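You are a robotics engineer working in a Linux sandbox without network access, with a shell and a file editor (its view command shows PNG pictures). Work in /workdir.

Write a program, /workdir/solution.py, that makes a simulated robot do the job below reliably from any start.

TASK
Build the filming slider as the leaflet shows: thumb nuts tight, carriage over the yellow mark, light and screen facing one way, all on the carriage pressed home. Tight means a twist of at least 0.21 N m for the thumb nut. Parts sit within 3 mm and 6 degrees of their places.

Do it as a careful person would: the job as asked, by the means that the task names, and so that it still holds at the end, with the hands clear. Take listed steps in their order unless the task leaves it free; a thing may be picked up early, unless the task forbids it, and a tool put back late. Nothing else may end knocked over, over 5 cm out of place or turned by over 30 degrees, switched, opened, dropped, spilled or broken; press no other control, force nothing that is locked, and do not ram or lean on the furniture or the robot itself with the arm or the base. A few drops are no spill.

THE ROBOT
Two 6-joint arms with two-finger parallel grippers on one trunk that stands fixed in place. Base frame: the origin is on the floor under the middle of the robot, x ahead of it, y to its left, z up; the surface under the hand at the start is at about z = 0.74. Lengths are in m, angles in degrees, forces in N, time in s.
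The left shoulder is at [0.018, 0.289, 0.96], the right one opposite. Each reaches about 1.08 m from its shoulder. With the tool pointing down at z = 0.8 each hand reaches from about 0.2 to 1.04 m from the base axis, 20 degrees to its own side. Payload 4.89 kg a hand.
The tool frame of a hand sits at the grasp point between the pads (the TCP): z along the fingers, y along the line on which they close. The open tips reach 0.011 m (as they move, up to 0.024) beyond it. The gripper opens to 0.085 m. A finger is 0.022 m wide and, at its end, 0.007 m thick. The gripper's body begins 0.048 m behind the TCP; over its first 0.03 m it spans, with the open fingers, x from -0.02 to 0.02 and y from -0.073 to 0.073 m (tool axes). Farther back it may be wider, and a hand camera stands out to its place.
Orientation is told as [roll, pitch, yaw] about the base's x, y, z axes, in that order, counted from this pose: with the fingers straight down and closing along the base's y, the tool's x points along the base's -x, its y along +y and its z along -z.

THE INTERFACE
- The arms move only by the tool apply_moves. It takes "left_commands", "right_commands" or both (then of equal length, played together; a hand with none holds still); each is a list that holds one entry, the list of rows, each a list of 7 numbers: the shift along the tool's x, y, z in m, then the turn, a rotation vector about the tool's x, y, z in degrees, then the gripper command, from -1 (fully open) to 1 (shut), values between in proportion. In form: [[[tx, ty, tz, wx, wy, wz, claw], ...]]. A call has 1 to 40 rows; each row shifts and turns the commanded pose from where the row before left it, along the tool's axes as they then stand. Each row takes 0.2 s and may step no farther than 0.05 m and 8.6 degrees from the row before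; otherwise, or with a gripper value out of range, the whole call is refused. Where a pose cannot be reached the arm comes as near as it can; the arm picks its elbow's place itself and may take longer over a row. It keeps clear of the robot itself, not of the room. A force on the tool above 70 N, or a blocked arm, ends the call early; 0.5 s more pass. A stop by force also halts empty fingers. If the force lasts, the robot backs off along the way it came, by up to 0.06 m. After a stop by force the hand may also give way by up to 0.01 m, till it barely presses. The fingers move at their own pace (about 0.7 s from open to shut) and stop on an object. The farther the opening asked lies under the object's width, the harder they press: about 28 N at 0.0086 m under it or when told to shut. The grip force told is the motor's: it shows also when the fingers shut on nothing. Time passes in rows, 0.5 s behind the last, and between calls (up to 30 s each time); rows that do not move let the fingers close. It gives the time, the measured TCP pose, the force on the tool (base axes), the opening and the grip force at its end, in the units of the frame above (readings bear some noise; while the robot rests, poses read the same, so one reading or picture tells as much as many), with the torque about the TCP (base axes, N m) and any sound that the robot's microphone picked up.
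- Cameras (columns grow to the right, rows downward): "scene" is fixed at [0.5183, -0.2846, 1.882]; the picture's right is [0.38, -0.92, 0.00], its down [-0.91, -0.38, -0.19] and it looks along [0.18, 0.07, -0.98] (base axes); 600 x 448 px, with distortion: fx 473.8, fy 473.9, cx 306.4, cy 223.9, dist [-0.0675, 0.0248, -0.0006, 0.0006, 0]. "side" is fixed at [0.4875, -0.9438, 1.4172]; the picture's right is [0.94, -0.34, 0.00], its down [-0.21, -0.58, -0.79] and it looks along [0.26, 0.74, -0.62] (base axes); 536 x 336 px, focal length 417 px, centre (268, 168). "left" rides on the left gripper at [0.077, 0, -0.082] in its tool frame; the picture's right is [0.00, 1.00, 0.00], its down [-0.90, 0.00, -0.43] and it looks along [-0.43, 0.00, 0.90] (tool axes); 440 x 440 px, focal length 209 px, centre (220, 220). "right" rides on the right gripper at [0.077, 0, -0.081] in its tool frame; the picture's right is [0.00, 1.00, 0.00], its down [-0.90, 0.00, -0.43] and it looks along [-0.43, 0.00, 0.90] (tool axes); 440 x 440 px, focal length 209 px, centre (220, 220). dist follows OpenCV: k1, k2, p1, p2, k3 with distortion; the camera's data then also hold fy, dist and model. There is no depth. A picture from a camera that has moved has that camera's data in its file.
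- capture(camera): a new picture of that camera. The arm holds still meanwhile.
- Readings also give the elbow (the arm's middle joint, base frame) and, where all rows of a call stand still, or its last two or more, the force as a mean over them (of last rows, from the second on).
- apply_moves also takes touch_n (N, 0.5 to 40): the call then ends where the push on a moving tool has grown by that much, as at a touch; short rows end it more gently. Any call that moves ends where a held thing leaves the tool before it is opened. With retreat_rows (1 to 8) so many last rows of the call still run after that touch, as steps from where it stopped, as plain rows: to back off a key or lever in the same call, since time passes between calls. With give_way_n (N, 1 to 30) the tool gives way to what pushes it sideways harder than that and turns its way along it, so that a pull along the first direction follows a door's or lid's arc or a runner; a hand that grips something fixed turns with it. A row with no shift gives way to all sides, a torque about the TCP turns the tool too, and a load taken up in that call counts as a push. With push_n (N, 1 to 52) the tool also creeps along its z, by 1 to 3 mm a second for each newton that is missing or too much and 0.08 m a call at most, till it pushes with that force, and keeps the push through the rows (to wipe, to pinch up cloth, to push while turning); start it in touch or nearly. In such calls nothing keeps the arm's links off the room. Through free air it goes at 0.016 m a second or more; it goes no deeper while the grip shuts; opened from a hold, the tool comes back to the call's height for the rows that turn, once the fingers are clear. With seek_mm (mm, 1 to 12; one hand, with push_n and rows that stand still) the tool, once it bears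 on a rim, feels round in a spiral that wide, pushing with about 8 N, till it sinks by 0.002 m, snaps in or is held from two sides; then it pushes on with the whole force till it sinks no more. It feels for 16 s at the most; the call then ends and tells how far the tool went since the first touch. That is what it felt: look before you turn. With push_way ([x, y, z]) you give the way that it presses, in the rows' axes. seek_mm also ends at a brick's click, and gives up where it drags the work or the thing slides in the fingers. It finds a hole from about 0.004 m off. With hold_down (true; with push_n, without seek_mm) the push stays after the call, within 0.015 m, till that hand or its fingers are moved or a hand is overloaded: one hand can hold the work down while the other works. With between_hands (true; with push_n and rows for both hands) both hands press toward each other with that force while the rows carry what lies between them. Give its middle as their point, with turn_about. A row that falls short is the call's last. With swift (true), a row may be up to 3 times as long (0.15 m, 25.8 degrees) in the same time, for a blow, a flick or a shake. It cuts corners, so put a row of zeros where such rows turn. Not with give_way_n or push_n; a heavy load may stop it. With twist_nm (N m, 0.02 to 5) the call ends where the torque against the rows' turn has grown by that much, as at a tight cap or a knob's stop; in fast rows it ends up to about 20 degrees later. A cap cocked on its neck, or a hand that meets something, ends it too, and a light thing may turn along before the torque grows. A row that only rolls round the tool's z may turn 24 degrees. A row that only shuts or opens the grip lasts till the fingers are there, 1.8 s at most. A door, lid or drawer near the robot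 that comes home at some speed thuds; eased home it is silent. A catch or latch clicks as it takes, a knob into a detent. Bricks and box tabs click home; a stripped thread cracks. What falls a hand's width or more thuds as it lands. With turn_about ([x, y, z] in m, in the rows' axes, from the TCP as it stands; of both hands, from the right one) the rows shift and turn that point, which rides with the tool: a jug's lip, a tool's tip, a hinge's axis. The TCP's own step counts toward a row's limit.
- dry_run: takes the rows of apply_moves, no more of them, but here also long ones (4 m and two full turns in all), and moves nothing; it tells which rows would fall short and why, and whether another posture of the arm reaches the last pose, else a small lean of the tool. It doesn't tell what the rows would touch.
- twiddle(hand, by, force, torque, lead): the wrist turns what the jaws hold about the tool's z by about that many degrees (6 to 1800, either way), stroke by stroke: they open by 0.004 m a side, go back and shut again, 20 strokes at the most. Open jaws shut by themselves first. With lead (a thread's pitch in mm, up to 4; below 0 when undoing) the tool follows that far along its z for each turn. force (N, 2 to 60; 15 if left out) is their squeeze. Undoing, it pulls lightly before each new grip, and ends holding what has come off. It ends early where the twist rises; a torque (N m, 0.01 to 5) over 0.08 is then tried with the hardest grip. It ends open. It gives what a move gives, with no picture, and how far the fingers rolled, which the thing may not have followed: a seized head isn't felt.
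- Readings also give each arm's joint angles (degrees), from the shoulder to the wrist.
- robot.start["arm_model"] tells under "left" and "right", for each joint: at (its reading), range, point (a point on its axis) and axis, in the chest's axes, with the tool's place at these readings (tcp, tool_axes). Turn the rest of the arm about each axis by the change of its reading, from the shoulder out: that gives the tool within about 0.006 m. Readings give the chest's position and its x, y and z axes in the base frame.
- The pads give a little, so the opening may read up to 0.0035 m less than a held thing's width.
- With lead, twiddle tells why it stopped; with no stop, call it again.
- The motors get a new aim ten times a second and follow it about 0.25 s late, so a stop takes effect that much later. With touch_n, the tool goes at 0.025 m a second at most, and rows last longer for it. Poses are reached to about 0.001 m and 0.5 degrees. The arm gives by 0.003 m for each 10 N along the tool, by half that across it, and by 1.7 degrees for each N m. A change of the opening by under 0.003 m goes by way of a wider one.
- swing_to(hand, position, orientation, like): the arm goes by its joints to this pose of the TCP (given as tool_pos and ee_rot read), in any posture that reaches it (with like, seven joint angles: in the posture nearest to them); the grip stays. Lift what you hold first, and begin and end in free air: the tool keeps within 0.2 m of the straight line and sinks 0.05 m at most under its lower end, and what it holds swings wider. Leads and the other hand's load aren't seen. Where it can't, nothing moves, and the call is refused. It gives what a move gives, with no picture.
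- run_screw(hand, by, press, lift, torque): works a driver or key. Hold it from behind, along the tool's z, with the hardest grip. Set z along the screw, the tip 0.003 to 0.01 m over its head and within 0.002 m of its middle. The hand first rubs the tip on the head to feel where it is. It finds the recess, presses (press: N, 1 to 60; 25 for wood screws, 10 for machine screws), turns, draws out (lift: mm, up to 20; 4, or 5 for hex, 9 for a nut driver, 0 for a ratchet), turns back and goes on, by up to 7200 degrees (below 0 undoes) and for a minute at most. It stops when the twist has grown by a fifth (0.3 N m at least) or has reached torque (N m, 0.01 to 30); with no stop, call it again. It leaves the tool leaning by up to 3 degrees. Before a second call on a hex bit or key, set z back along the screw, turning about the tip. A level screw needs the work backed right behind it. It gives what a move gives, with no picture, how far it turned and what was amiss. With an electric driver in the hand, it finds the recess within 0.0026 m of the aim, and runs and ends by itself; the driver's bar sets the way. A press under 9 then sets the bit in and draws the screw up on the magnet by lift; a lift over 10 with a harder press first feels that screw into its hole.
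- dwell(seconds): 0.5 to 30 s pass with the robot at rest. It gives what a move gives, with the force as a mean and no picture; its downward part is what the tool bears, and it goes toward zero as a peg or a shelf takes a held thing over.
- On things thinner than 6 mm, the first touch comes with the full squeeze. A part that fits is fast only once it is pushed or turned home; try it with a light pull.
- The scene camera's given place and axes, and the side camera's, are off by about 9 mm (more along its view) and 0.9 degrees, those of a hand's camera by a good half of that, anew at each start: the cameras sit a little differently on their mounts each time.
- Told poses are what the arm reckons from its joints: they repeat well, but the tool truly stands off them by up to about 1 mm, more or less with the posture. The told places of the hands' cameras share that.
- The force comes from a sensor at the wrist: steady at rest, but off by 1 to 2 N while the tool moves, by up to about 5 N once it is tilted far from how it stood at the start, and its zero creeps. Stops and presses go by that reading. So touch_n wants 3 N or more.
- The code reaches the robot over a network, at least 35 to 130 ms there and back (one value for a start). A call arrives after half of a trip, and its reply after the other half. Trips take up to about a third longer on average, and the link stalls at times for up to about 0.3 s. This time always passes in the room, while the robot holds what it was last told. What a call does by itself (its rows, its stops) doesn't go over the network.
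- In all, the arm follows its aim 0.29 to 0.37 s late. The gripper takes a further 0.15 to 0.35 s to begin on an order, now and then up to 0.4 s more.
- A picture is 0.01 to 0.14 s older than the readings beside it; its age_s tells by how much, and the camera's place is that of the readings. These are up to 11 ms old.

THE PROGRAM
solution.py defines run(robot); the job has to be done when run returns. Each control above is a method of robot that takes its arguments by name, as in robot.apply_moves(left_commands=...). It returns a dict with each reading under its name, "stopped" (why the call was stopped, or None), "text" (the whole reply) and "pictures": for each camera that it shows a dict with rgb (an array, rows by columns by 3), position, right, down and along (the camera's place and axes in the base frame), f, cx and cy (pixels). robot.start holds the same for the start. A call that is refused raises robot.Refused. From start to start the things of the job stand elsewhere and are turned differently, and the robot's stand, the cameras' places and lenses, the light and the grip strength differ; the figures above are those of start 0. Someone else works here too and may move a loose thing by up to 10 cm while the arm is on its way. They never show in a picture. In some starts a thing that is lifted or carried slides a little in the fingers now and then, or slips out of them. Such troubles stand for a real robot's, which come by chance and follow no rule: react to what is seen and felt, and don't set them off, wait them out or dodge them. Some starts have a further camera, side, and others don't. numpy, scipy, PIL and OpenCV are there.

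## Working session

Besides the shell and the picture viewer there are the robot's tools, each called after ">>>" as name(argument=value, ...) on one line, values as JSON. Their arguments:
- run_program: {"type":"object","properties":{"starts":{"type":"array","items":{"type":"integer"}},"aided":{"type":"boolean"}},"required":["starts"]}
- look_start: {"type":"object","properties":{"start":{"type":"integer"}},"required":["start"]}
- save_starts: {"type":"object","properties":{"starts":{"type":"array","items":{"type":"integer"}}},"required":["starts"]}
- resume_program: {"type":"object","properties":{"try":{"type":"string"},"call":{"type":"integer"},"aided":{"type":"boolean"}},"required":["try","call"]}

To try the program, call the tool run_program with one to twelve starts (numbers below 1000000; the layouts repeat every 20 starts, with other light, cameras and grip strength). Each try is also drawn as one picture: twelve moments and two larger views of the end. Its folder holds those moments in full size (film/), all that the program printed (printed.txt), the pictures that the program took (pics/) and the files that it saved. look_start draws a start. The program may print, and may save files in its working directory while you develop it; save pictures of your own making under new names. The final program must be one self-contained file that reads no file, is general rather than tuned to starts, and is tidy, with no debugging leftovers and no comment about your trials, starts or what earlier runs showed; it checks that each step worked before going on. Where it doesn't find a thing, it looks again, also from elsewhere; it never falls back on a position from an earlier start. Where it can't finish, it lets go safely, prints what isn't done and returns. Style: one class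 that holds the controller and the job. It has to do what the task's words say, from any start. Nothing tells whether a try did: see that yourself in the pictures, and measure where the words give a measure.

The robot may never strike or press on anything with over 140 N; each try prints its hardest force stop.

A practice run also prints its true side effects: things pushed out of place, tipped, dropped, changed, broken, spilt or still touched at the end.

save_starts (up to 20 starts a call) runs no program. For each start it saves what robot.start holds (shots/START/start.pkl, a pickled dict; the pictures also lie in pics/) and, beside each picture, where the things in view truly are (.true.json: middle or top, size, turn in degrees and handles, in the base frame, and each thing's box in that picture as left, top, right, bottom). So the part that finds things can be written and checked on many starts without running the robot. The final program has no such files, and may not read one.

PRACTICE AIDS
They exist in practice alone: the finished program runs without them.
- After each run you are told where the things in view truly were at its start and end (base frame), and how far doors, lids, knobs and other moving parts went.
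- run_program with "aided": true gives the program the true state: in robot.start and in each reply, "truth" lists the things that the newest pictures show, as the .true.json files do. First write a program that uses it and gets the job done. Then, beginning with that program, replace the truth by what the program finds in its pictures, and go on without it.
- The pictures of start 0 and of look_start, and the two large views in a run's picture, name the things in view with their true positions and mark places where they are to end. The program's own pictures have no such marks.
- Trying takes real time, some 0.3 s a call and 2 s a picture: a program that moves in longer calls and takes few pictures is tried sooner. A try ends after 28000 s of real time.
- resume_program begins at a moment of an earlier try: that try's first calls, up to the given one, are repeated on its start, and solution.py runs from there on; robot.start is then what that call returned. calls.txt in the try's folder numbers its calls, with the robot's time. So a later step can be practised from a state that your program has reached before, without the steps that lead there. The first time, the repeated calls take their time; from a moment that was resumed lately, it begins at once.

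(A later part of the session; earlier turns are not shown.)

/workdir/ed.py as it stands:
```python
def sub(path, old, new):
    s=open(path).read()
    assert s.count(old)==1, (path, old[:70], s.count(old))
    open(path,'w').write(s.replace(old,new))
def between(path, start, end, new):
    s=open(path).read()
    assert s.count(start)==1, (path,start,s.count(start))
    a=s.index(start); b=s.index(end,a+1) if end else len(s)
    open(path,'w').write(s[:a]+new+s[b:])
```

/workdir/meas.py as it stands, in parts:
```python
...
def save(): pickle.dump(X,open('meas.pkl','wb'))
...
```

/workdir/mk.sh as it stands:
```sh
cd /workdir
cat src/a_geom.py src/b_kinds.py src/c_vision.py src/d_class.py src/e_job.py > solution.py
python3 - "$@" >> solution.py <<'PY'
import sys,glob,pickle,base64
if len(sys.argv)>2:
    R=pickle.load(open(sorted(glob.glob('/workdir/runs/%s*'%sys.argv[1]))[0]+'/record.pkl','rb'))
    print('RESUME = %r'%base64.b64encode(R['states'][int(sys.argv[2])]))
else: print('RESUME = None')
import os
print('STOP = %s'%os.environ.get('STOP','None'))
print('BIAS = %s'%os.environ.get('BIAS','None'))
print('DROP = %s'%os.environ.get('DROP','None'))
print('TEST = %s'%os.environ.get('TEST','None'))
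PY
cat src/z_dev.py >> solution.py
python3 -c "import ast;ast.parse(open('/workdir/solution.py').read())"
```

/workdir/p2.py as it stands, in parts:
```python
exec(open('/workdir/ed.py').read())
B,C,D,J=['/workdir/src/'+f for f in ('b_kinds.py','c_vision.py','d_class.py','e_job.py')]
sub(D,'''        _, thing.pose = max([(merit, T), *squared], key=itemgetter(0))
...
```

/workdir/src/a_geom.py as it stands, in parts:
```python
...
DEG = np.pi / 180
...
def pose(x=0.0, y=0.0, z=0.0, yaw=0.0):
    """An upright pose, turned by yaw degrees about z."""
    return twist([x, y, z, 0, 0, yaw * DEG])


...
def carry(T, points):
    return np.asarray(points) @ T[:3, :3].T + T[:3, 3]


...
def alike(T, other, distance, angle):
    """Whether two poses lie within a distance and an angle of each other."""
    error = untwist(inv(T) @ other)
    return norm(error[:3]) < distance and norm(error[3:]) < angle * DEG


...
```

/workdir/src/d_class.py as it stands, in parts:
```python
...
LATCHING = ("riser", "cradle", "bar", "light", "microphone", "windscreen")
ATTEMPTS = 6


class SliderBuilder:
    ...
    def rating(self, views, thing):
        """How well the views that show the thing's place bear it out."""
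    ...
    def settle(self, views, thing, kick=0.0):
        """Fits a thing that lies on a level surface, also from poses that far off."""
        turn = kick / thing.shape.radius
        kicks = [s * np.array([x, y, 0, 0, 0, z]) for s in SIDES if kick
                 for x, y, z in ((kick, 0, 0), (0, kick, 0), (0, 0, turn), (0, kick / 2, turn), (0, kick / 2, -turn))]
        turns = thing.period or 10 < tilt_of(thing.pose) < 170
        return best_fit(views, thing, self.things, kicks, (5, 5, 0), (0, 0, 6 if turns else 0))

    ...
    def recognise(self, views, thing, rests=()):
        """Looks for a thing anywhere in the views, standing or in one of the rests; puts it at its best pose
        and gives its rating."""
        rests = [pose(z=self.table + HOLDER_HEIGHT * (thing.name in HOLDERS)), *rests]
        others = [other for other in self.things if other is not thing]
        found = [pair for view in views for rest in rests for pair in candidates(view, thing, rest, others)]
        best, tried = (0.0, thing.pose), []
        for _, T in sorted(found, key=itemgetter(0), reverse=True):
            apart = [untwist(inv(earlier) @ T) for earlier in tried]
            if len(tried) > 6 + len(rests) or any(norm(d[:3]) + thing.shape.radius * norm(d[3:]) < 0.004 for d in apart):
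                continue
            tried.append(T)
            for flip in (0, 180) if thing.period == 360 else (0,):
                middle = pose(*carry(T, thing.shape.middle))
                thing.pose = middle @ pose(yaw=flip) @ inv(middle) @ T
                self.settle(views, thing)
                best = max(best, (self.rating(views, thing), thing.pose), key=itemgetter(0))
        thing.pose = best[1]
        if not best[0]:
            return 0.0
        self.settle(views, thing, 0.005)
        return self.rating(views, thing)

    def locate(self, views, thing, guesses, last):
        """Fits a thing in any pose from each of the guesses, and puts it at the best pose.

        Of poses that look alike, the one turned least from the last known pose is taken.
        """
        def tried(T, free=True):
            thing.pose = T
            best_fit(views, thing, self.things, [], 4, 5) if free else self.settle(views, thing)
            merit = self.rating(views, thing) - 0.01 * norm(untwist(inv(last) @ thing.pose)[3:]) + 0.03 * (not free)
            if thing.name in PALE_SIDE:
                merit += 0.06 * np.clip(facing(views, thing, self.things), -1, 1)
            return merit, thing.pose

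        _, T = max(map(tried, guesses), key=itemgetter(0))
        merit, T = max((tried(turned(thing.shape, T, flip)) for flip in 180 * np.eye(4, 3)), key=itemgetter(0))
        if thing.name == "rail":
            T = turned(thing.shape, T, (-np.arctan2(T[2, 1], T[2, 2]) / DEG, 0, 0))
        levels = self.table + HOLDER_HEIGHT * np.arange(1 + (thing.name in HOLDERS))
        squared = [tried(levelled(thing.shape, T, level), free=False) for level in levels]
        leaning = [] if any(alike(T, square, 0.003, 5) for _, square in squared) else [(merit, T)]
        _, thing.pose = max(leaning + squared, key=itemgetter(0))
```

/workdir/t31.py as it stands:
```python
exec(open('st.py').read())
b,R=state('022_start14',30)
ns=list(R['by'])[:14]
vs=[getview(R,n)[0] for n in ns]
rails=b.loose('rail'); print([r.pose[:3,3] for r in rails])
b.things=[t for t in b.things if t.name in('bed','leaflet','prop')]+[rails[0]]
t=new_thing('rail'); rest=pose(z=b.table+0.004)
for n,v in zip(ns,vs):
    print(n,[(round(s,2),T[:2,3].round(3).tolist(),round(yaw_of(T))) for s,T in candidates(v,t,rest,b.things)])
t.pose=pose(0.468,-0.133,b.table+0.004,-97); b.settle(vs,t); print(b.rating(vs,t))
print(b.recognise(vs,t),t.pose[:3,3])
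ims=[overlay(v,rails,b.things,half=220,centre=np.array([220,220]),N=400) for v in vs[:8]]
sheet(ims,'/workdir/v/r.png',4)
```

View /workdir/v/r.png

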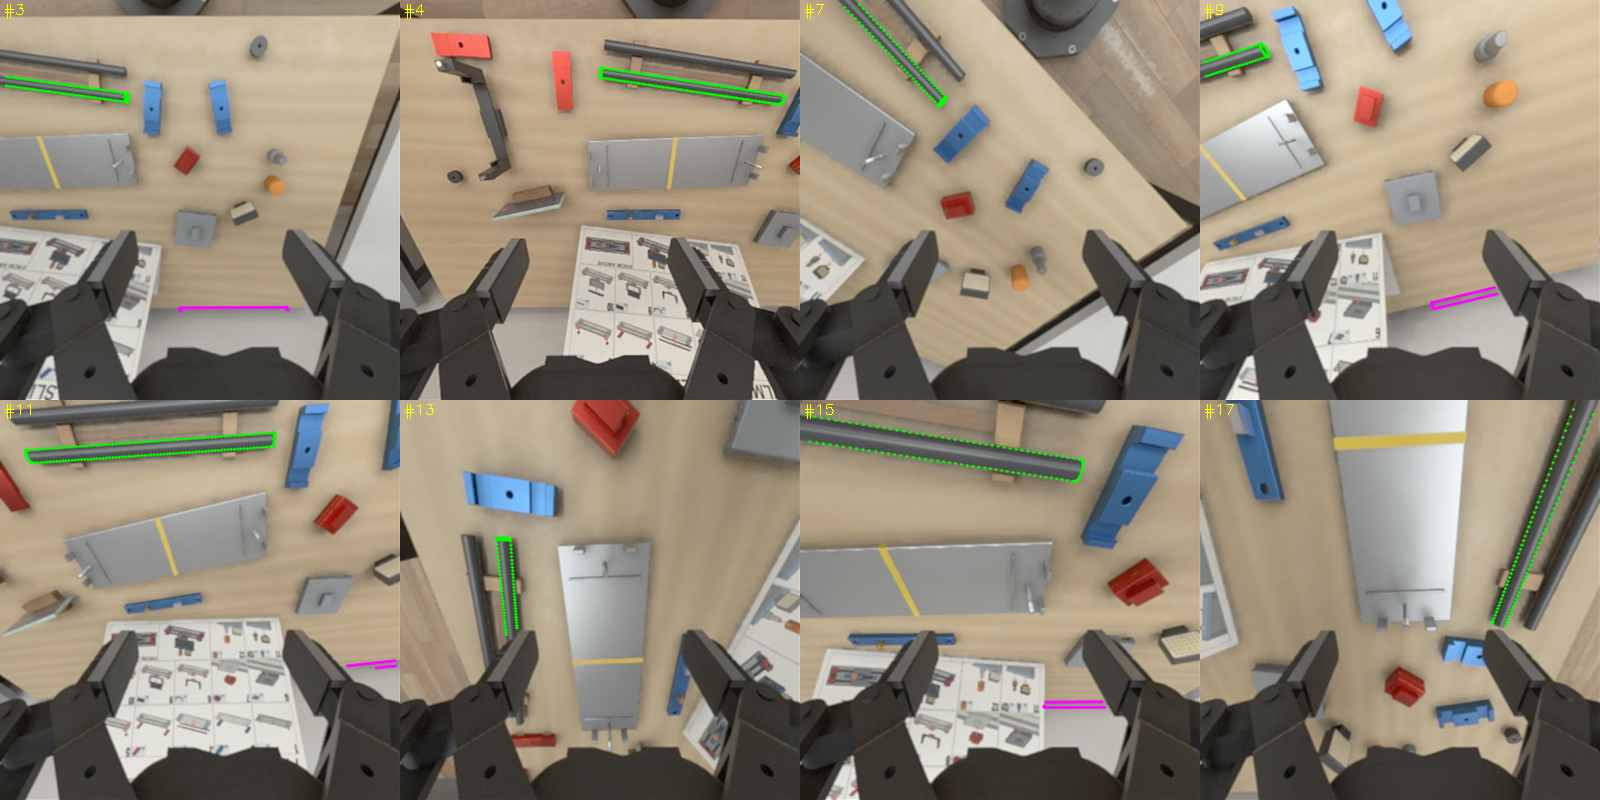

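```bash
cd /workdir && cat > p3.py <<'E'
exec(open('/workdir/ed.py').read())
B,C,D,J=['/workdir/src/'+f for f in ('b_kinds.py','c_vision.py','d_class.py','e_job.py')]
between(D,'''        best, tried = (0.0, thing.pose), []''','''    def locate''','''        fits, tried = [], []
        for _, T in sorted(found, key=itemgetter(0), reverse=True):
            repeated = any(alike(T, earlier, 0.003, 0.003 / thing.shape.radius / DEG) for earlier in tried)
            too_far = thing is not self.bed and (inv(self.bed.pose) @ T)[1, 3] > WORK_DEPTH
            if repeated or too_far or len(tried) > 6 + len(rests):
                continue
            tried.append(T)
            for flip in (0, 180) if thing.period == 360 else (0,):
                middle = pose(*carry(T, thing.shape.middle))
                thing.pose = middle @ pose(yaw=flip) @ inv(middle) @ T
                self.settle(views, thing)
                fits.append((self.rating(views, thing), thing.pose))
        for _, thing.pose in sorted(fits, key=itemgetter(0), reverse=True)[:3]:
            self.settle(views, thing, 0.005)
            fits.append((self.rating(views, thing), thing.pose))
            if fits[-1][0] > 0.45:
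                break
        rating, thing.pose = max([(0.0, known), *fits], key=itemgetter(0))
        return rating

''')
sub(D,'''        others = [other for other in self.things if other is not thing]
        found = [pair''','''        known, others = thing.pose, [other for other in self.things if other is not thing]
        found = [pair''')
sub(D,'''ATTEMPTS = 6
''','''ATTEMPTS = 6
WORK_DEPTH = 0.38  # how far behind the bed's middle parts are sought
''')
E
python3 p3.py; sh mk.sh; python3 t31.py | tail -1; grep -h "^placed" runs/022_start*/log.txt | tr -d '[]()|' | awk '{n[$2]++; for(i=3;i<=8;i++){v=$i<0?-$i:$i; if(v>m[$2,i])m[$2,i]=v}; if(!(($2) in e)||$9<e[$2])e[$2]=$9} END{for(k in n){printf "%s %d:",k,n[k]; for(i=3;i<=8;i++)printf " %s",m[k,i]; print " edge",e[k]}}'
```

```text
0.4130233028336249 [ 0.47 -0.13  0.74]
rail 16: 0.33 0.73 0.95 0.10 0.77 0.19 edge 0.7853
saddle 16: 0.82 0.35 0.71 0.65 0.61 0.72 edge 0.7418
clamp 16: 0.60 1.14 0.58 0.87 0.26 0.37 edge 0.8407
```

>>> run_program(starts=[0,10,13,14])

```text
start 0: the program ran to its end; ended at 1427 s after 560 calls; force stops 0; side effects: none; picture: runs/023_start0/film.png
truly, at the start (base frame, m): slider bed middle [0.796, -0.123, 0.77], turned -95.0 degrees; rail saddle middle [0.949, 0.248, 0.75], turned 88.0 degrees; carbon rail middle [0.62, -0.104, 0.751], turned -95.0 degrees; rail clamp middle [0.648, -0.318, 0.746], turned 86.0 degrees; rail saddle middle [0.836, 0.281, 0.75], turned 8.0 degrees; carbon rail middle [0.659, -0.107, 0.751], turned -95.0 degrees; rail clamp middle [0.732, -0.401, 0.746], turned -22.0 degrees; slider carriage middle [0.78, 0.137, 0.755], turned 91.0 degrees; phone middle [0.87, -0.414, 0.779], turned -108.0 degrees; thumb nut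 middle [0.676, 0.143, 0.748], turned 92.0 degrees; thumb nut middle [0.629, -0.412, 0.748], turned 180.0 degrees; riser block middle [0.718, 0.232, 0.758], turned 63.0 degrees; phone cradle middle [0.835, -0.578, 0.791], turned 11.0 degrees; top bar middle [0.898, -0.139, 0.751], turned -88.0 degrees; mini light panel middle [0.927, 0.075, 0.766], turned 105.0 degrees; microphone middle [0.924, 0.372, 0.768], turned -68.0 degrees
truly, at the end (base frame, m): slider bed middle [0.796, -0.122, 0.77], turned -95.0 degrees; rail saddle middle [0.782, -0.276, 0.763], turned 85.0 degrees; carbon rail middle [0.769, -0.119, 0.772], turned -95.0 degrees; rail clamp middle [0.81, 0.032, 0.781], turned 85.0 degrees; rail saddle middle [0.811, 0.032, 0.763], turned 85.0 degrees; carbon rail middle [0.824, -0.123, 0.772], turned -95.0 degrees; rail clamp middle [0.782, -0.277, 0.781], turned -95.0 degrees; slider carriage middle [0.796, -0.122, 0.786], turned 85.0 degrees; phone middle [0.796, -0.122, 0.867], turned -95.0 degrees; thumb nut middle [0.81, 0.032, 0.796], turned -16.0 degrees; thumb nut middle [0.782, -0.277, 0.796], turned 95.0 degrees; riser block middle [0.796, -0.122, 0.807], turned 85.0 degrees; phone cradle middle [0.796, -0.122, 0.864], turned 85.0 degrees; top bar middle [0.796, -0.122, 0.917], turned -95.0 degrees; mini light panel middle [0.799, -0.087, 0.943], turned -95.0 degrees; microphone middle [0.793, -0.157, 0.944], turned -122.0 degrees
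Mishap: the nut is not where it was
Mishap: no clear way for the left hand
The slider is built.
built 16 calls 560 cpu 168 ['snap', 'snap', 'snap', 'snap', 'snap', 'snap']

start 10: the program ran to its end; ended at 1603 s after 627 calls; force stops 0; side effects: none; picture: runs/023_start10/film.png
truly, at the start (base frame, m): slider bed middle [0.607, -0.005, 0.77], turned -84.0 degrees; rail saddle middle [0.442, 0.258, 0.75], turned 65.0 degrees; carbon rail middle [0.443, -0.078, 0.751], turned -86.0 degrees; rail clamp middle [0.382, -0.176, 0.746], turned -176.0 degrees; rail saddle middle [0.614, 0.395, 0.75], turned 62.0 degrees; carbon rail middle [0.483, -0.075, 0.751], turned -86.0 degrees; rail clamp middle [0.406, -0.358, 0.746], turned 17.0 degrees; slider carriage middle [0.629, 0.283, 0.755], turned 105.0 degrees; phone middle [0.706, -0.321, 0.779], turned -52.0 degrees; thumb nut middle [0.393, 0.336, 0.748], turned -154.0 degrees; thumb nut middle [0.518, -0.296, 0.748], turned -139.0 degrees; riser block middle [0.403, 0.447, 0.758], turned 93.0 degrees; phone cradle middle [0.588, -0.33, 0.791], turned -98.0 degrees; top bar middle [0.721, 0.0, 0.751], turned -84.0 degrees; mini light panel middle [0.457, 0.171, 0.766], turned -115.0 degrees; microphone middle [0.482, 0.365, 0.768], turned 43.0 degrees
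truly, at the end (base frame, m): slider bed middle [0.606, -0.005, 0.77], turned -84.0 degrees; rail saddle middle [0.623, -0.158, 0.763], turned 96.0 degrees; carbon rail middle [0.579, -0.006, 0.772], turned -84.0 degrees; rail clamp middle [0.59, 0.148, 0.781], turned -84.0 degrees; rail saddle middle [0.59, 0.149, 0.763], turned 96.0 degrees; carbon rail middle [0.634, -0.004, 0.772], turned -84.0 degrees; rail clamp middle [0.622, -0.159, 0.781], turned 96.0 degrees; slider carriage middle [0.606, -0.005, 0.786], turned 95.0 degrees; phone middle [0.606, -0.006, 0.867], turned -85.0 degrees; thumb nut middle [0.59, 0.149, 0.796], turned 85.0 degrees; thumb nut middle [0.622, -0.159, 0.796], turned 132.0 degrees; riser block middle [0.606, -0.005, 0.807], turned -85.0 degrees; phone cradle middle [0.606, -0.005, 0.864], turned -85.0 degrees; top bar middle [0.606, -0.005, 0.917], turned -85.0 degrees; mini light panel middle [0.603, 0.03, 0.943], turned -85.0 degrees; microphone middle [0.609, -0.04, 0.944], turned -2.0 degrees
Mishap: the carriage is not where it was
Mishap: the light does not go on
The slider is built.
built 16 calls 627 cpu 194 ['snap', 'snap', 'pop', 'snap', 'snap', 'snap', 'snap', 'snap']

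start 13: the program ran to its end; ended at 1435 s after 557 calls; force stops 0; side effects: none; picture: runs/023_start13/film.png
truly, at the start (base frame, m): slider bed middle [0.63, -0.177, 0.77], turned -95.0 degrees; rail saddle middle [0.487, 0.099, 0.75], turned -96.0 degrees; carbon rail middle [0.479, -0.144, 0.751], turned -91.0 degrees; rail clamp middle [0.516, -0.452, 0.746], turned -2.0 degrees; rail saddle middle [0.605, 0.14, 0.75], turned 62.0 degrees; carbon rail middle [0.519, -0.145, 0.751], turned -91.0 degrees; rail clamp middle [0.53, -0.576, 0.746], turned 107.0 degrees; slider carriage middle [0.628, 0.327, 0.755], turned 44.0 degrees; phone middle [0.692, -0.448, 0.779], turned -92.0 degrees; thumb nut middle [0.706, 0.229, 0.748], turned 95.0 degrees; thumb nut middle [0.46, -0.361, 0.748], turned -29.0 degrees; riser block middle [0.699, 0.121, 0.758], turned -33.0 degrees; phone cradle middle [0.625, -0.465, 0.791], turned -90.0 degrees; top bar middle [0.768, -0.223, 0.751], turned 98.0 degrees; mini light panel middle [0.757, -0.021, 0.766], turned -77.0 degrees; microphone middle [0.484, 0.212, 0.768], turned 174.0 degrees
truly, at the end (base frame, m): slider bed middle [0.629, -0.176, 0.77], turned -95.0 degrees; rail saddle middle [0.617, -0.331, 0.763], turned -95.0 degrees; carbon rail middle [0.602, -0.175, 0.772], turned -95.0 degrees; rail clamp middle [0.617, -0.33, 0.781], turned 85.0 degrees; rail saddle middle [0.643, -0.022, 0.763], turned 85.0 degrees; carbon rail middle [0.658, -0.179, 0.772], turned -95.0 degrees; rail clamp middle [0.643, -0.022, 0.781], turned 86.0 degrees; slider carriage middle [0.631, -0.175, 0.786], turned -95.0 degrees; phone middle [0.63, -0.174, 0.867], turned -95.0 degrees; thumb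 nut middle [0.643, -0.022, 0.796], turned -41.0 degrees; thumb nut middle [0.616, -0.331, 0.796], turned -162.0 degrees; riser block middle [0.631, -0.175, 0.807], turned -95.0 degrees; phone cradle middle [0.631, -0.175, 0.864], turned -95.0 degrees; top bar middle [0.631, -0.175, 0.917], turned -95.0 degrees; mini light panel middle [0.634, -0.14, 0.943], turned -95.0 degrees; microphone middle [0.628, -0.21, 0.944], turned 139.0 degrees
Mishap: the riser slipped out of the fingers
The slider is built.
built 16 calls 557 cpu 228 ['snap', 'snap', 'pop', 'snap', 'snap', 'snap', 'snap', 'snap']

start 14: the program ran to its end; ended at 2096 s after 736 calls; force stops 0; side effects: none; picture: runs/023_start14/film.png
truly, at the start (base frame, m): slider bed middle [0.651, -0.154, 0.77], turned -88.0 degrees; rail saddle middle [0.548, 0.075, 0.75], turned -98.0 degrees; carbon rail middle [0.468, -0.133, 0.751], turned -97.0 degrees; rail clamp middle [0.5, -0.373, 0.746], turned 91.0 degrees; rail saddle middle [0.547, 0.204, 0.75], turned 102.0 degrees; carbon rail middle [0.508, -0.138, 0.751], turned -97.0 degrees; rail clamp middle [0.448, -0.538, 0.746], turned 178.0 degrees; slider carriage middle [0.819, 0.151, 0.755], turned -8.0 degrees; phone middle [0.734, -0.458, 0.779], turned -77.0 degrees; thumb nut middle [0.454, 0.263, 0.748], turned 103.0 degrees; thumb nut middle [0.677, -0.623, 0.748], turned 162.0 degrees; riser block middle [0.646, 0.136, 0.758], turned -38.0 degrees; phone cradle middle [0.57, -0.515, 0.791], turned -175.0 degrees; top bar middle [0.778, -0.201, 0.751], turned -90.0 degrees; mini light panel middle [0.762, 0.263, 0.766], turned -64.0 degrees; microphone middle [0.636, 0.32, 0.768], turned 56.0 degrees
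truly, at the end (base frame, m): slider bed middle [0.65, -0.154, 0.77], turned -88.0 degrees; rail saddle middle [0.656, -0.308, 0.763], turned -88.0 degrees; carbon rail middle [0.623, -0.153, 0.772], turned -88.0 degrees; rail clamp middle [0.645, 0.001, 0.781], turned 92.0 degrees; rail saddle middle [0.645, 0.0, 0.763], turned 92.0 degrees; carbon rail middle [0.679, -0.152, 0.772], turned -88.0 degrees; rail clamp middle [0.656, -0.308, 0.781], turned -88.0 degrees; slider carriage middle [0.65, -0.16, 0.786], turned -88.0 degrees; phone middle [0.649, -0.159, 0.867], turned -89.0 degrees; thumb nut middle [0.645, 0.001, 0.796], turned -30.0 degrees; thumb nut middle [0.655, -0.309, 0.796], turned 81.0 degrees; riser block middle [0.65, -0.159, 0.807], turned -88.0 degrees; phone cradle middle [0.65, -0.159, 0.864], turned -89.0 degrees; top bar middle [0.65, -0.159, 0.916], turned -89.0 degrees; mini light panel middle [0.649, -0.124, 0.943], turned -88.0 degrees; microphone middle [0.651, -0.194, 0.944], turned 27.0 degrees
Mishap: the phone does not go on
Mishap: the microphone slipped out of the fingers
Mishap: the microphone was not found again
Mishap: the microphone is not where it was
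Mishap: the microphone is not where it was
Mishap: the microphone was not found again
Mishap: the microphone was not found again
Not done: gave up after 6 attempts; still to put on: microphone, windscreen
built 14 calls 736 cpu 431 ['snap', 'snap', 'pop', 'snap', 'snap', 'snap']
```

```bash
cd /workdir && f() { grep -v "^review\|^found\|^match\|^sight\|^hold\|^gauge\|^bed \|^near" $1; }; L=runs/023_start14/log.txt; n=$(grep -n "STEP phone" $L | head -1 | cut -d: -f1); sed -n "$n,\$p" $L | grep -v "^   " | grep -v "^review\|^found\|^match\|^gauge\|^bed \|^near" | cut -c1-170 | head -150
```

```text
STEP phone right (-77.04 -1.926e-12 6.448e-12) 3.746
sight phone 0.4594 (0.7482 153)
facing 0.5469
sight phone 0.5084 (0.8427 98)
sight phone 0.5934 (0.9545 97)
grasped 0.008 [0.08 0.50 0.00 | -0.00 0.00 0.05] [-0.53 0.35 0.14 | -0.10 0.30 0.17]
hold 0.7392 [0.01 -0.01 0.00 | -0.00 0.00 -0.00]
hold 0.7875 [0.01 -0.09 3.75 | -0.02 0.01 -0.03]
hold 0.7854 [0.27 -0.08 1.23 | -0.02 0.32 0.00]
tower [1.13 0.26 30.57 | -0.02 -0.03 -0.06]
support [0.01 0.01 0.00 | 0.01 -0.01 -0.02] (0.7618 246)
hover [-0.39 -0.02 100.86 | 0.20 0.29 -0.22]
hold 0.7494 [0.01 -0.02 0.00 | -0.01 0.00 -0.01]
hold 0.8156 [0.02 -0.11 4.82 | -0.02 0.01 -0.03]
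tower [1.29 0.27 30.57 | -0.05 -0.01 -0.08]
support [-0.01 0.02 0.00 | 0.02 0.00 -0.06] (0.6638 242)
hover [-0.14 -0.07 90.17 | -0.06 0.01 -0.15]
down [0.79 0.50 5.07 | -0.06 -0.09 0.35] ()
pressed False 5.8 [0.69 0.60 4.97 | -0.06 -0.09 0.35] ()
felt False 5.8 [0.69 0.60 4.97 | -0.06 -0.09 0.35] ()
hold 0.7633 [-0.01 -0.03 0.00 | -0.01 0.00 -0.01]
hold 0.8018 [-0.01 -0.08 1.98 | -0.02 0.00 -0.01]
tower [1.43 0.37 30.58 | 0.17 -0.04 -0.08]
support [-0.02 -0.04 0.02 | 0.02 0.01 -0.05] (0.6395 210)
hover [0.33 0.19 12.58 | 0.19 -0.41 -0.21]
down [0.03 -0.07 5.08 | -0.01 -0.01 0.09] ()
pressed False 6.6 [0.26 0.03 4.98 | -0.01 -0.11 0.09] ()
felt False 7.3 [1.76 -1.90 4.78 | 0.49 -0.01 -0.31] (pop)
hold 0.8121 [-0.00 -0.02 0.00 | -0.00 -0.00 0.01]
tower [1.77 -0.29 30.62 | -0.09 -0.12 0.03]
support [0.01 -0.06 -0.01 | -0.03 -0.03 -0.02] (0.6876 208)
hover [-0.81 1.12 12.59 | -0.26 -0.23 0.21]
down [-0.03 0.09 4.59 | 0.14 0.07 -0.28] ()
pressed False 8.1 [-0.13 0.40 4.49 | 0.14 0.07 -0.28] ()
felt False 7.5 [0.82 -1.21 4.49 | 0.64 0.06 -0.78] ()
hold 0.7934 [0.00 -0.02 0.00 | -0.01 -0.00 0.00]
hold 0.817 [0.00 -0.07 1.17 | -0.02 -0.01 -0.00]
tower [1.73 -0.24 30.63 | -0.04 0.00 -0.05]
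support [-0.00 -0.06 0.03 | -0.02 -0.00 -0.03] (0.6417 215)
hover [0.21 0.00 13.05 | -0.06 0.05 0.39]
down [0.20 -0.11 5.15 | -0.06 0.05 0.39] ()
pressed False 8.6 [0.11 0.09 5.05 | -0.06 0.05 0.39] ()
felt False 8 [1.51 -1.03 5.36 | 0.74 -0.15 -0.20] ()
MISHAP the phone does not go on
CHECKPOINT 406
hold 0.7315 [0.01 0.02 0.00 | 0.01 -0.00 0.00]
hold 0.8729 [0.02 -0.01 3.78 | -0.00 -0.00 0.00]
SLID 0.12
put down [0.72 0.28 1.25 | -0.06 -0.50 -0.10]
STEP phone right (-77.04 -2.822e-12 8.964e-12) 3.746
sight phone 0.4555 (0.7406 153)
facing 0.5531
sight phone 0.4794 (0.7924 98)
sight phone 0.6 (0.95 97)
grasped 0.0084 [0.21 -0.30 -0.00 | 0.00 -0.00 -0.03] [0.60 0.04 0.34 | 0.00 0.00 -0.21]
hold 0.8073 [0.00 -0.01 -0.00 | -0.00 0.00 -0.01]
tower [1.64 -0.18 30.60 | -0.31 0.03 0.02]
support [0.02 0.09 0.00 | -0.04 -0.00 0.04] (0.4834 225)
hover [0.57 0.03 101.50 | 0.52 -0.17 -0.25]
hold 0.8243 [0.01 0.02 -0.00 | 0.01 0.01 0.01]
tower [1.64 -0.25 30.56 | -0.04 0.01 0.25]
support [0.03 -0.12 0.00 | -0.06 -0.01 0.18] (0.4952 232)
hover [-0.51 0.45 90.20 | -0.21 0.11 -0.06]
down [0.22 0.08 1.90 | 0.19 -0.19 -0.06] ()
pressed True 1.6 [0.22 0.08 1.90 | 0.19 -0.19 -0.06] ()
felt True 1.6 [0.22 0.08 1.90 | 0.19 -0.19 -0.06] ()
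tower [1.83 -0.37 30.76 | -0.07 0.04 0.36]
support [0.07 -0.16 0.06 | -0.02 -0.03 0.08] (0.7552 412)
placed phone [0.22 0.19 0.44 | -0.06 0.47 0.06] (0.9994 97)
CHECKPOINT 459
STEP bar right (90.3 -5.248e-13 -1.254e-12) 3.353
sight bar 0.5743 (0.9255 261)
sight bar 0.5401 (0.868 269)
grasped 0.024 [0.11 0.55 0.00 | 0.00 0.00 0.21] [0.21 0.12 0.00 | -0.30 -0.10 0.28]
hold 0.9377 [0.06 -0.00 0.04 | -0.00 0.02 0.01]
tower [1.71 -0.13 30.56 | 0.01 -0.02 -0.05]
support [0.00 0.00 -0.00 | 0.00 0.00 -0.00] (0 0)
hover [0.45 -0.10 28.72 | 0.28 0.10 0.11]
hold 0.9415 [0.06 0.03 0.03 | 0.00 0.02 0.00]
tower [1.76 -0.14 30.54 | 0.01 -0.01 -0.09]
support [-0.00 0.00 0.00 | 0.00 0.00 -0.00] (0 0)
hover [-0.31 0.61 17.22 | 0.30 0.07 -0.39]
down [-0.21 -0.76 1.82 | -0.30 -0.02 0.11] ()
pressed True 1 [0.00 -0.43 0.42 | -0.20 -0.02 0.01] (snap)
felt True 1 [0.00 -0.43 0.42 | -0.20 -0.02 0.01] (snap)
tower [1.73 -0.21 30.69 | -0.03 0.04 -0.02]
support [0.00 -0.07 0.00 | 0.00 -0.00 -0.01] (1 23)
placed bar [0.02 -0.07 0.08 | -0.91 0.14 0.00] (0.8556 271)
CHECKPOINT 483
STEP light left (-67 1.303e-12 3.27e-12) 3.273
sight light 0.4136 (0.8912 188)
facing 0.4033
sight light 0.565 (0.9321 111)
sight light 0.5134 (0.7825 156)
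grasped 0.022 [0.10 -0.20 -0.00 | 0.00 -0.00 -0.47] [0.29 -0.37 0.62 | -0.30 -0.50 -0.05]
hold 0.8092 [0.00 0.00 0.00 | -0.01 -0.00 0.01]
tower [1.75 0.02 30.58 | 0.10 -0.02 0.19]
support [-0.01 0.03 0.00 | -0.00 -0.00 0.05] (0.7785 74)
hover [-0.36 1.21 30.58 | -0.18 -0.04 -0.21]
hold 0.8036 [-0.01 -0.01 -0.00 | -0.01 -0.00 0.00]
tower [1.62 -0.01 30.58 | 0.10 0.03 0.17]
support [0.01 0.01 0.00 | -0.00 0.01 0.02] (0.8025 106)
hover [0.27 0.49 19.42 | -0.16 -0.08 -0.22]
down [-0.25 0.15 2.22 | -0.16 -0.08 0.28] ()
pressed True 2.2 [0.05 0.04 1.22 | -0.16 -0.08 0.28] (snap)
felt True 2.2 [0.05 0.04 1.22 | -0.16 -0.08 0.28] (snap)
tower [1.34 -0.20 30.62 | 0.05 0.10 0.23]
support [-0.06 0.02 0.00 | -0.00 -0.01 0.04] (0.8837 196)
placed light [-0.13 -1.20 0.08 | -1.45 0.73 0.35] (0.6536 186)
CHECKPOINT 508
STEP microphone left (8.522e-16 3.021e-13 4.429e-13) 6.911
sight microphone 0.427 (0.7617 154)
sight microphone 0.3798 (0.7329 156)
grasped 0.018 [0.11 -0.10 0.00 | -0.00 0.00 -0.00] [-0.41 -0.20 0.88 | -0.30 0.29 0.28]
hold 0.2164 [0.00 -0.00 0.00 | 0.00 0.00 -0.00]
hold 0.2447 [0.00 -0.00 8.79 | 0.00 0.00 -0.00]
hold 0.4612 [-3.16 -0.00 3.17 | -0.01 -0.55 0.00]
tower [1.41 -0.28 30.59 | -0.05 -0.01 0.14]
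support [0.05 -0.37 -0.05 | 0.03 -0.01 -0.07] (0.7076 187)
hover [-0.64 0.41 31.17 | -0.07 0.12 0.07]
hold 0.1403 [0.00 -0.00 0.00 | 0.00 -0.00 -0.00]
hold 0.2529 [0.00 -0.00 8.63 | 0.00 0.00 0.00]
hold 0.484 [-3.50 0.03 5.99 | -0.01 -1.33 -0.00]
SLID 0.25
tower [1.41 -0.27 30.56 | -0.07 0.04 0.16]
support [0.01 -0.36 -0.07 | 0.03 -0.01 -0.12] (0.7849 179)
hover [2.01 3.97 15.36 | 1.10 -0.84 -0.19]
down [0.27 0.22 15.48 | 0.07 -0.23 0.01] ()
pressed False 5.6 [0.15 0.33 15.17 | 0.08 -0.01 -0.09] ()
felt False 5.6 [0.15 0.33 15.17 | 0.08 -0.01 -0.09] ()
hold 0.13 [-0.00 -0.00 -0.00 | 0.00 -0.00 0.00]
hold 0.1827 [-0.00 -0.00 3.17 | 0.00 0.00 0.00]
hold 0.5221 [3.64 -0.05 5.73 | 0.04 1.70 0.00]
SLID 0.25
tower [1.78 -0.10 30.72 | 0.12 -0.16 0.23]
support [-0.31 0.01 0.01 | -0.01 0.03 0.24] (0.5671 165)
hover [-0.52 -4.91 13.55 | -1.90 1.14 -0.40]
MISHAP the microphone slipped out of the fingers
CHECKPOINT 541
hunt microphone 0.2005 (0.398 0.4569 0.754) (0.6493 -0.1888 0.9353)
located 0.05992 0.2543 (0.3473 0.4007 0.7693) (-0.08273 0.3129 -0.9462) 5.257e-05
located 0.2963 0.5695 (0.6086 -0.2136 0.8003) (-0.9711 0.2363 0.03282) 0.0452
located 0.2564 0.4894 (0.6214 -0.1975 0.8051) (-0.4719 -0.58 0.664) 0.03613
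MISHAP the microphone was not found again
CHECKPOINT 576
hunt microphone 0.2228 (0.3981 0.4574 0.754) (0.6493 -0.1888 0.9353)
located 0.04 0.1985 (0.3059 0.4389 0.7678) (-3.773e-16 3.176e-16 1) -1.554e-15
located 0.2793 0.5413 (0.6068 -0.2136 0.8036) (-0.9828 0.1807 0.03748) 0.04834
located 0.3193 0.5557 (0.6319 -0.2375 0.7985) (-0.193 0.9777 0.08292) 0.04201
RELAY microphone right (-88.51 -47.74 -1.166) (-1.403e-14 37.5 0) (1 180 37.5 -1.5) 7.957 (0.5684 -0.2932) (0 0 1)
```

```bash
cd /workdir && L=runs/023_start14/log.txt; n=$(grep -n "STEP microphone" $L | head -1 | cut -d: -f1); sed -n "$n,+62p" $L | grep "^   " | cut -c1-200
```

```text
   #509 1352.8 apply l 19  (0.6379 0.3214 0.8909) F (0.2 0 0.9) T (0 0.03 0) w 0.0848 0 
   #510 look left 
   #511 1355.3 apply l 7  (0.6371 0.3206 0.8292) F (0.2 0.2 0.8) T (-0.02 0.05 0.01) w 0.0291 0 
   #512 look left 
   #513 1356.7 apply l 1  (0.6373 0.3208 0.8253) F (0.3 0.2 0.8) T (-0.03 0.05 0.01) w 0.0291 0 
   #514 1358.7 apply l 6 {'touch_n': 7} (0.6371 0.3201 0.7951) F (0.4 0.4 0.7) T (-0.06 0.08 0.01) w 0.0291 0.1 
   #515 1359.7 apply l 1  (0.6369 0.3202 0.795) F (0.3 0.4 0.5) T (-0.05 0.04 0) w 0.0291 0 
   #516 1361.5 apply l 2  (0.6369 0.3202 0.795) F (0.2 0.2 0.4) T (-0.04 0.05 0.01) w 0.018 30.7 
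   #517 look left 
   #518 1363.5 apply l 5  (0.6369 0.3201 0.8298) F (0.3 0.3 -0.1) T (-0.04 0.06 -0.01) w 0.0176 30.3 
   #519 1369.5 apply l 25  (0.6529 -0.1901 1.013) F (0.2 0.5 -0.2) T (-0.08 0.05 0.01) w 0.0176 30.9 
   #520 1371.3 apply l 5  (0.6521 -0.1896 1.001) F (0.5 0.4 0.6) T (-0.07 0.09 0.01) w 0.0176 30.8 
   #521 look left 
   #522 1374.3 apply l 5  (0.6518 -0.1901 0.9909) F (1.1 0.4 3.9) T (0.08 0.01 0.05) w 0.0176 30.7 
      >  (heard: snap)
   #523 look left 
   #524 1376.7 apply l 3  (0.6485 -0.1893 0.9911) F (1.1 -0.8 1.2) T (-0.07 -0.02 -0.02) w 0.0176 31.2 
   #525 1377.9 apply l 2  (0.6483 -0.1888 0.9913) F (0.5 -0.1 -1.6) T (-0.09 -0.01 -0.01) w 0.0176 30.5 
   #526 1379.1 apply l 2  (0.6492 -0.1895 0.9911) F (0.2 0.2 0.1) T (-0.11 -0.03 -0.01) w 0.0176 30.9 
   #527 1380.3 apply l 2  (0.6492 -0.1897 0.991) F (0.4 -0.8 3) T (-0.01 -0.01 -0.02) w 0.0176 31 
   #528 1381.9 apply l 28 {'touch_n': 3.5} (0.6491 -0.1891 0.9911) F (1 -0.9 1.5) T (-0.07 0 -0.03) w 0.0176 30.7 stopped in row 4 (left hand): the force on the tool changed by as much
   #529 1383.3 apply l 3  (0.6491 -0.1891 0.9911) F (0.6 -0.8 0.9) T (-0.01 -0.01 -0.03) w 0.0176 31.3 
   #530 1384.8 apply l 3  (0.6492 -0.1893 0.991) F (0.8 -1.1 3.1) T (0 0.01 -0.02) w 0.0176 30.9 
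   #531 1386.2 apply l 3  (0.6492 -0.1892 0.9909) F (1.1 -1.3 3.4) T (0.03 0.04 -0.03) w 0.0176 30.7 
   #532 1387.6 apply l 3  (0.6493 -0.1893 0.9909) F (0.9 -1 5.4) T (0.04 0.01 -0.03) w 0.0176 30.8 
   #533 1389.0 apply l 3  (0.6493 -0.1893 0.9909) F (1 -1.1 5.1) T (0.05 0.01 -0.03) w 0.0176 30.8 
   #534 1390.5 apply l 3  (0.6493 -0.1894 0.9908) F (1.2 -1.2 6.7) T (-0.04 -0.05 -0.02) w 0.0176 30.7 
   #535 1391.9 apply l 3  (0.6493 -0.1893 0.9908) F (1.2 -1.4 6.6) T (0.01 -0.04 -0.03) w 0.0176 30.8 
   #536 1393.3 apply l 3  (0.6493 -0.1893 0.9908) F (1 -1.2 6.6) T (0 -0.05 -0.04) w 0.0176 30.6 
   #537 1394.7 apply l 3  (0.6492 -0.1892 0.9908) F (1.3 -1.7 8.6) T (-0.02 -0.06 -0.05) w 0.0176 30.6 
   #538 1396.7 apply l 5  (0.6492 -0.1887 0.9928) F (0.1 0.8 -4.3) T (-0.08 0.04 0) w 0.0176 30.4 
   #539 1398.1 apply l 3  (0.6492 -0.1892 0.9957) F (0.2 1.3 -5.5) T (-0.18 0.09 0) w 0.0176 30.8 
   #540 look left 
```

```bash
cd /workdir && python3 rec.py 023_start14 517 521 523 540 half=120 c=220,215 N=400 cols=4 && cp v/r.png v/r1.png && python3 rec.py 023_start14 517 521 523 540 half=120 c=220,215 N=400 cols=4 raw=1 && python3 -c "
from PIL import Image
a,b=Image.open('/workdir/v/r1.png'),Image.open('/workdir/v/r.png')
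c=Image.new('RGB',(a.width,a.height*2)); c.paste(a,(0,0)); c.paste(b,(0,a.height)); c.save('/workdir/v/r.png')"; grep -h "SLID" -B3 runs/0{06,17,23}*/log.txt | grep -v "^   \|^--" | head -80 | cut -c1-100
```

```text
hold 0.7125 [-0.00 -0.04 0.00 | -0.00 -0.00 0.03]
hold 0.8631 [-0.00 0.05 2.40 | -0.00 -0.01 0.10]
SLID 0.12
hold 0.2409 [0.00 -0.01 0.00 | -0.00 0.00 0.00]
hold 0.4134 [0.02 -0.01 6.32 | -0.00 0.01 0.04]
SLID 0.12
hold 0.2207 [-0.01 0.01 -0.00 | -0.00 -0.00 0.00]
hold 0.8328 [-0.05 0.06 6.35 | -0.03 -0.04 0.01]
SLID 0.12
hold 0.4196 [0.00 0.00 0.00 | -0.00 -0.00 -0.00]
hold 0.7825 [0.02 -0.04 6.32 | -0.01 0.01 0.01]
SLID 0.12
hold 0.4009 [0.01 0.00 0.01 | -0.00 -0.00 -0.00]
hold 0.6965 [0.00 -0.01 0.87 | 0.00 0.00 0.00]
SLID 0.12
hold 0.4171 [0.01 -0.00 0.01 | -0.00 0.00 -0.00]
hold 0.8231 [-0.00 -0.00 1.10 | -0.00 -0.00 0.00]
SLID 0.12
hold 0.6777 [-0.00 0.01 0.00 | -0.00 -0.00 -0.03]
hold 0.8792 [0.00 -0.12 3.34 | 0.00 -0.00 -0.11]
SLID 0.12
hold 0.7258 [0.00 -0.01 -0.00 | 0.00 0.00 -0.03]
hold 0.8855 [0.00 -0.15 3.93 | 0.02 0.00 -0.08]
SLID 0.12
hold 0.4522 [-0.00 -0.06 0.00 | 0.01 -0.00 -0.02]
hold 0.919 [-0.00 -0.12 4.64 | 0.04 0.04 -0.08]
SLID 0.12
hold 0.6822 [-0.00 -0.01 0.01 | 0.00 -0.00 -0.00]
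hold 0.8853 [-0.00 0.07 2.91 | -0.00 -0.00 -0.01]
SLID 0.12
hold 0.2382 [-0.02 0.01 -0.00 | -0.00 -0.00 -0.00]
hold 0.9011 [-0.05 0.06 6.86 | -0.01 0.00 -0.00]
SLID 0.12
hold 0.7315 [0.01 0.02 0.00 | 0.01 -0.00 0.00]
hold 0.8729 [0.02 -0.01 3.78 | -0.00 -0.00 0.00]
SLID 0.12
hold 0.1403 [0.00 -0.00 0.00 | 0.00 -0.00 -0.00]
hold 0.2529 [0.00 -0.00 8.63 | 0.00 0.00 0.00]
hold 0.484 [-3.50 0.03 5.99 | -0.01 -1.33 -0.00]
SLID 0.25
hold 0.13 [-0.00 -0.00 -0.00 | 0.00 -0.00 0.00]
hold 0.1827 [-0.00 -0.00 3.17 | 0.00 0.00 0.00]
hold 0.5221 [3.64 -0.05 5.73 | 0.04 1.70 0.00]
SLID 0.25grep: runs/006*/log.txt: No such file or directory
```

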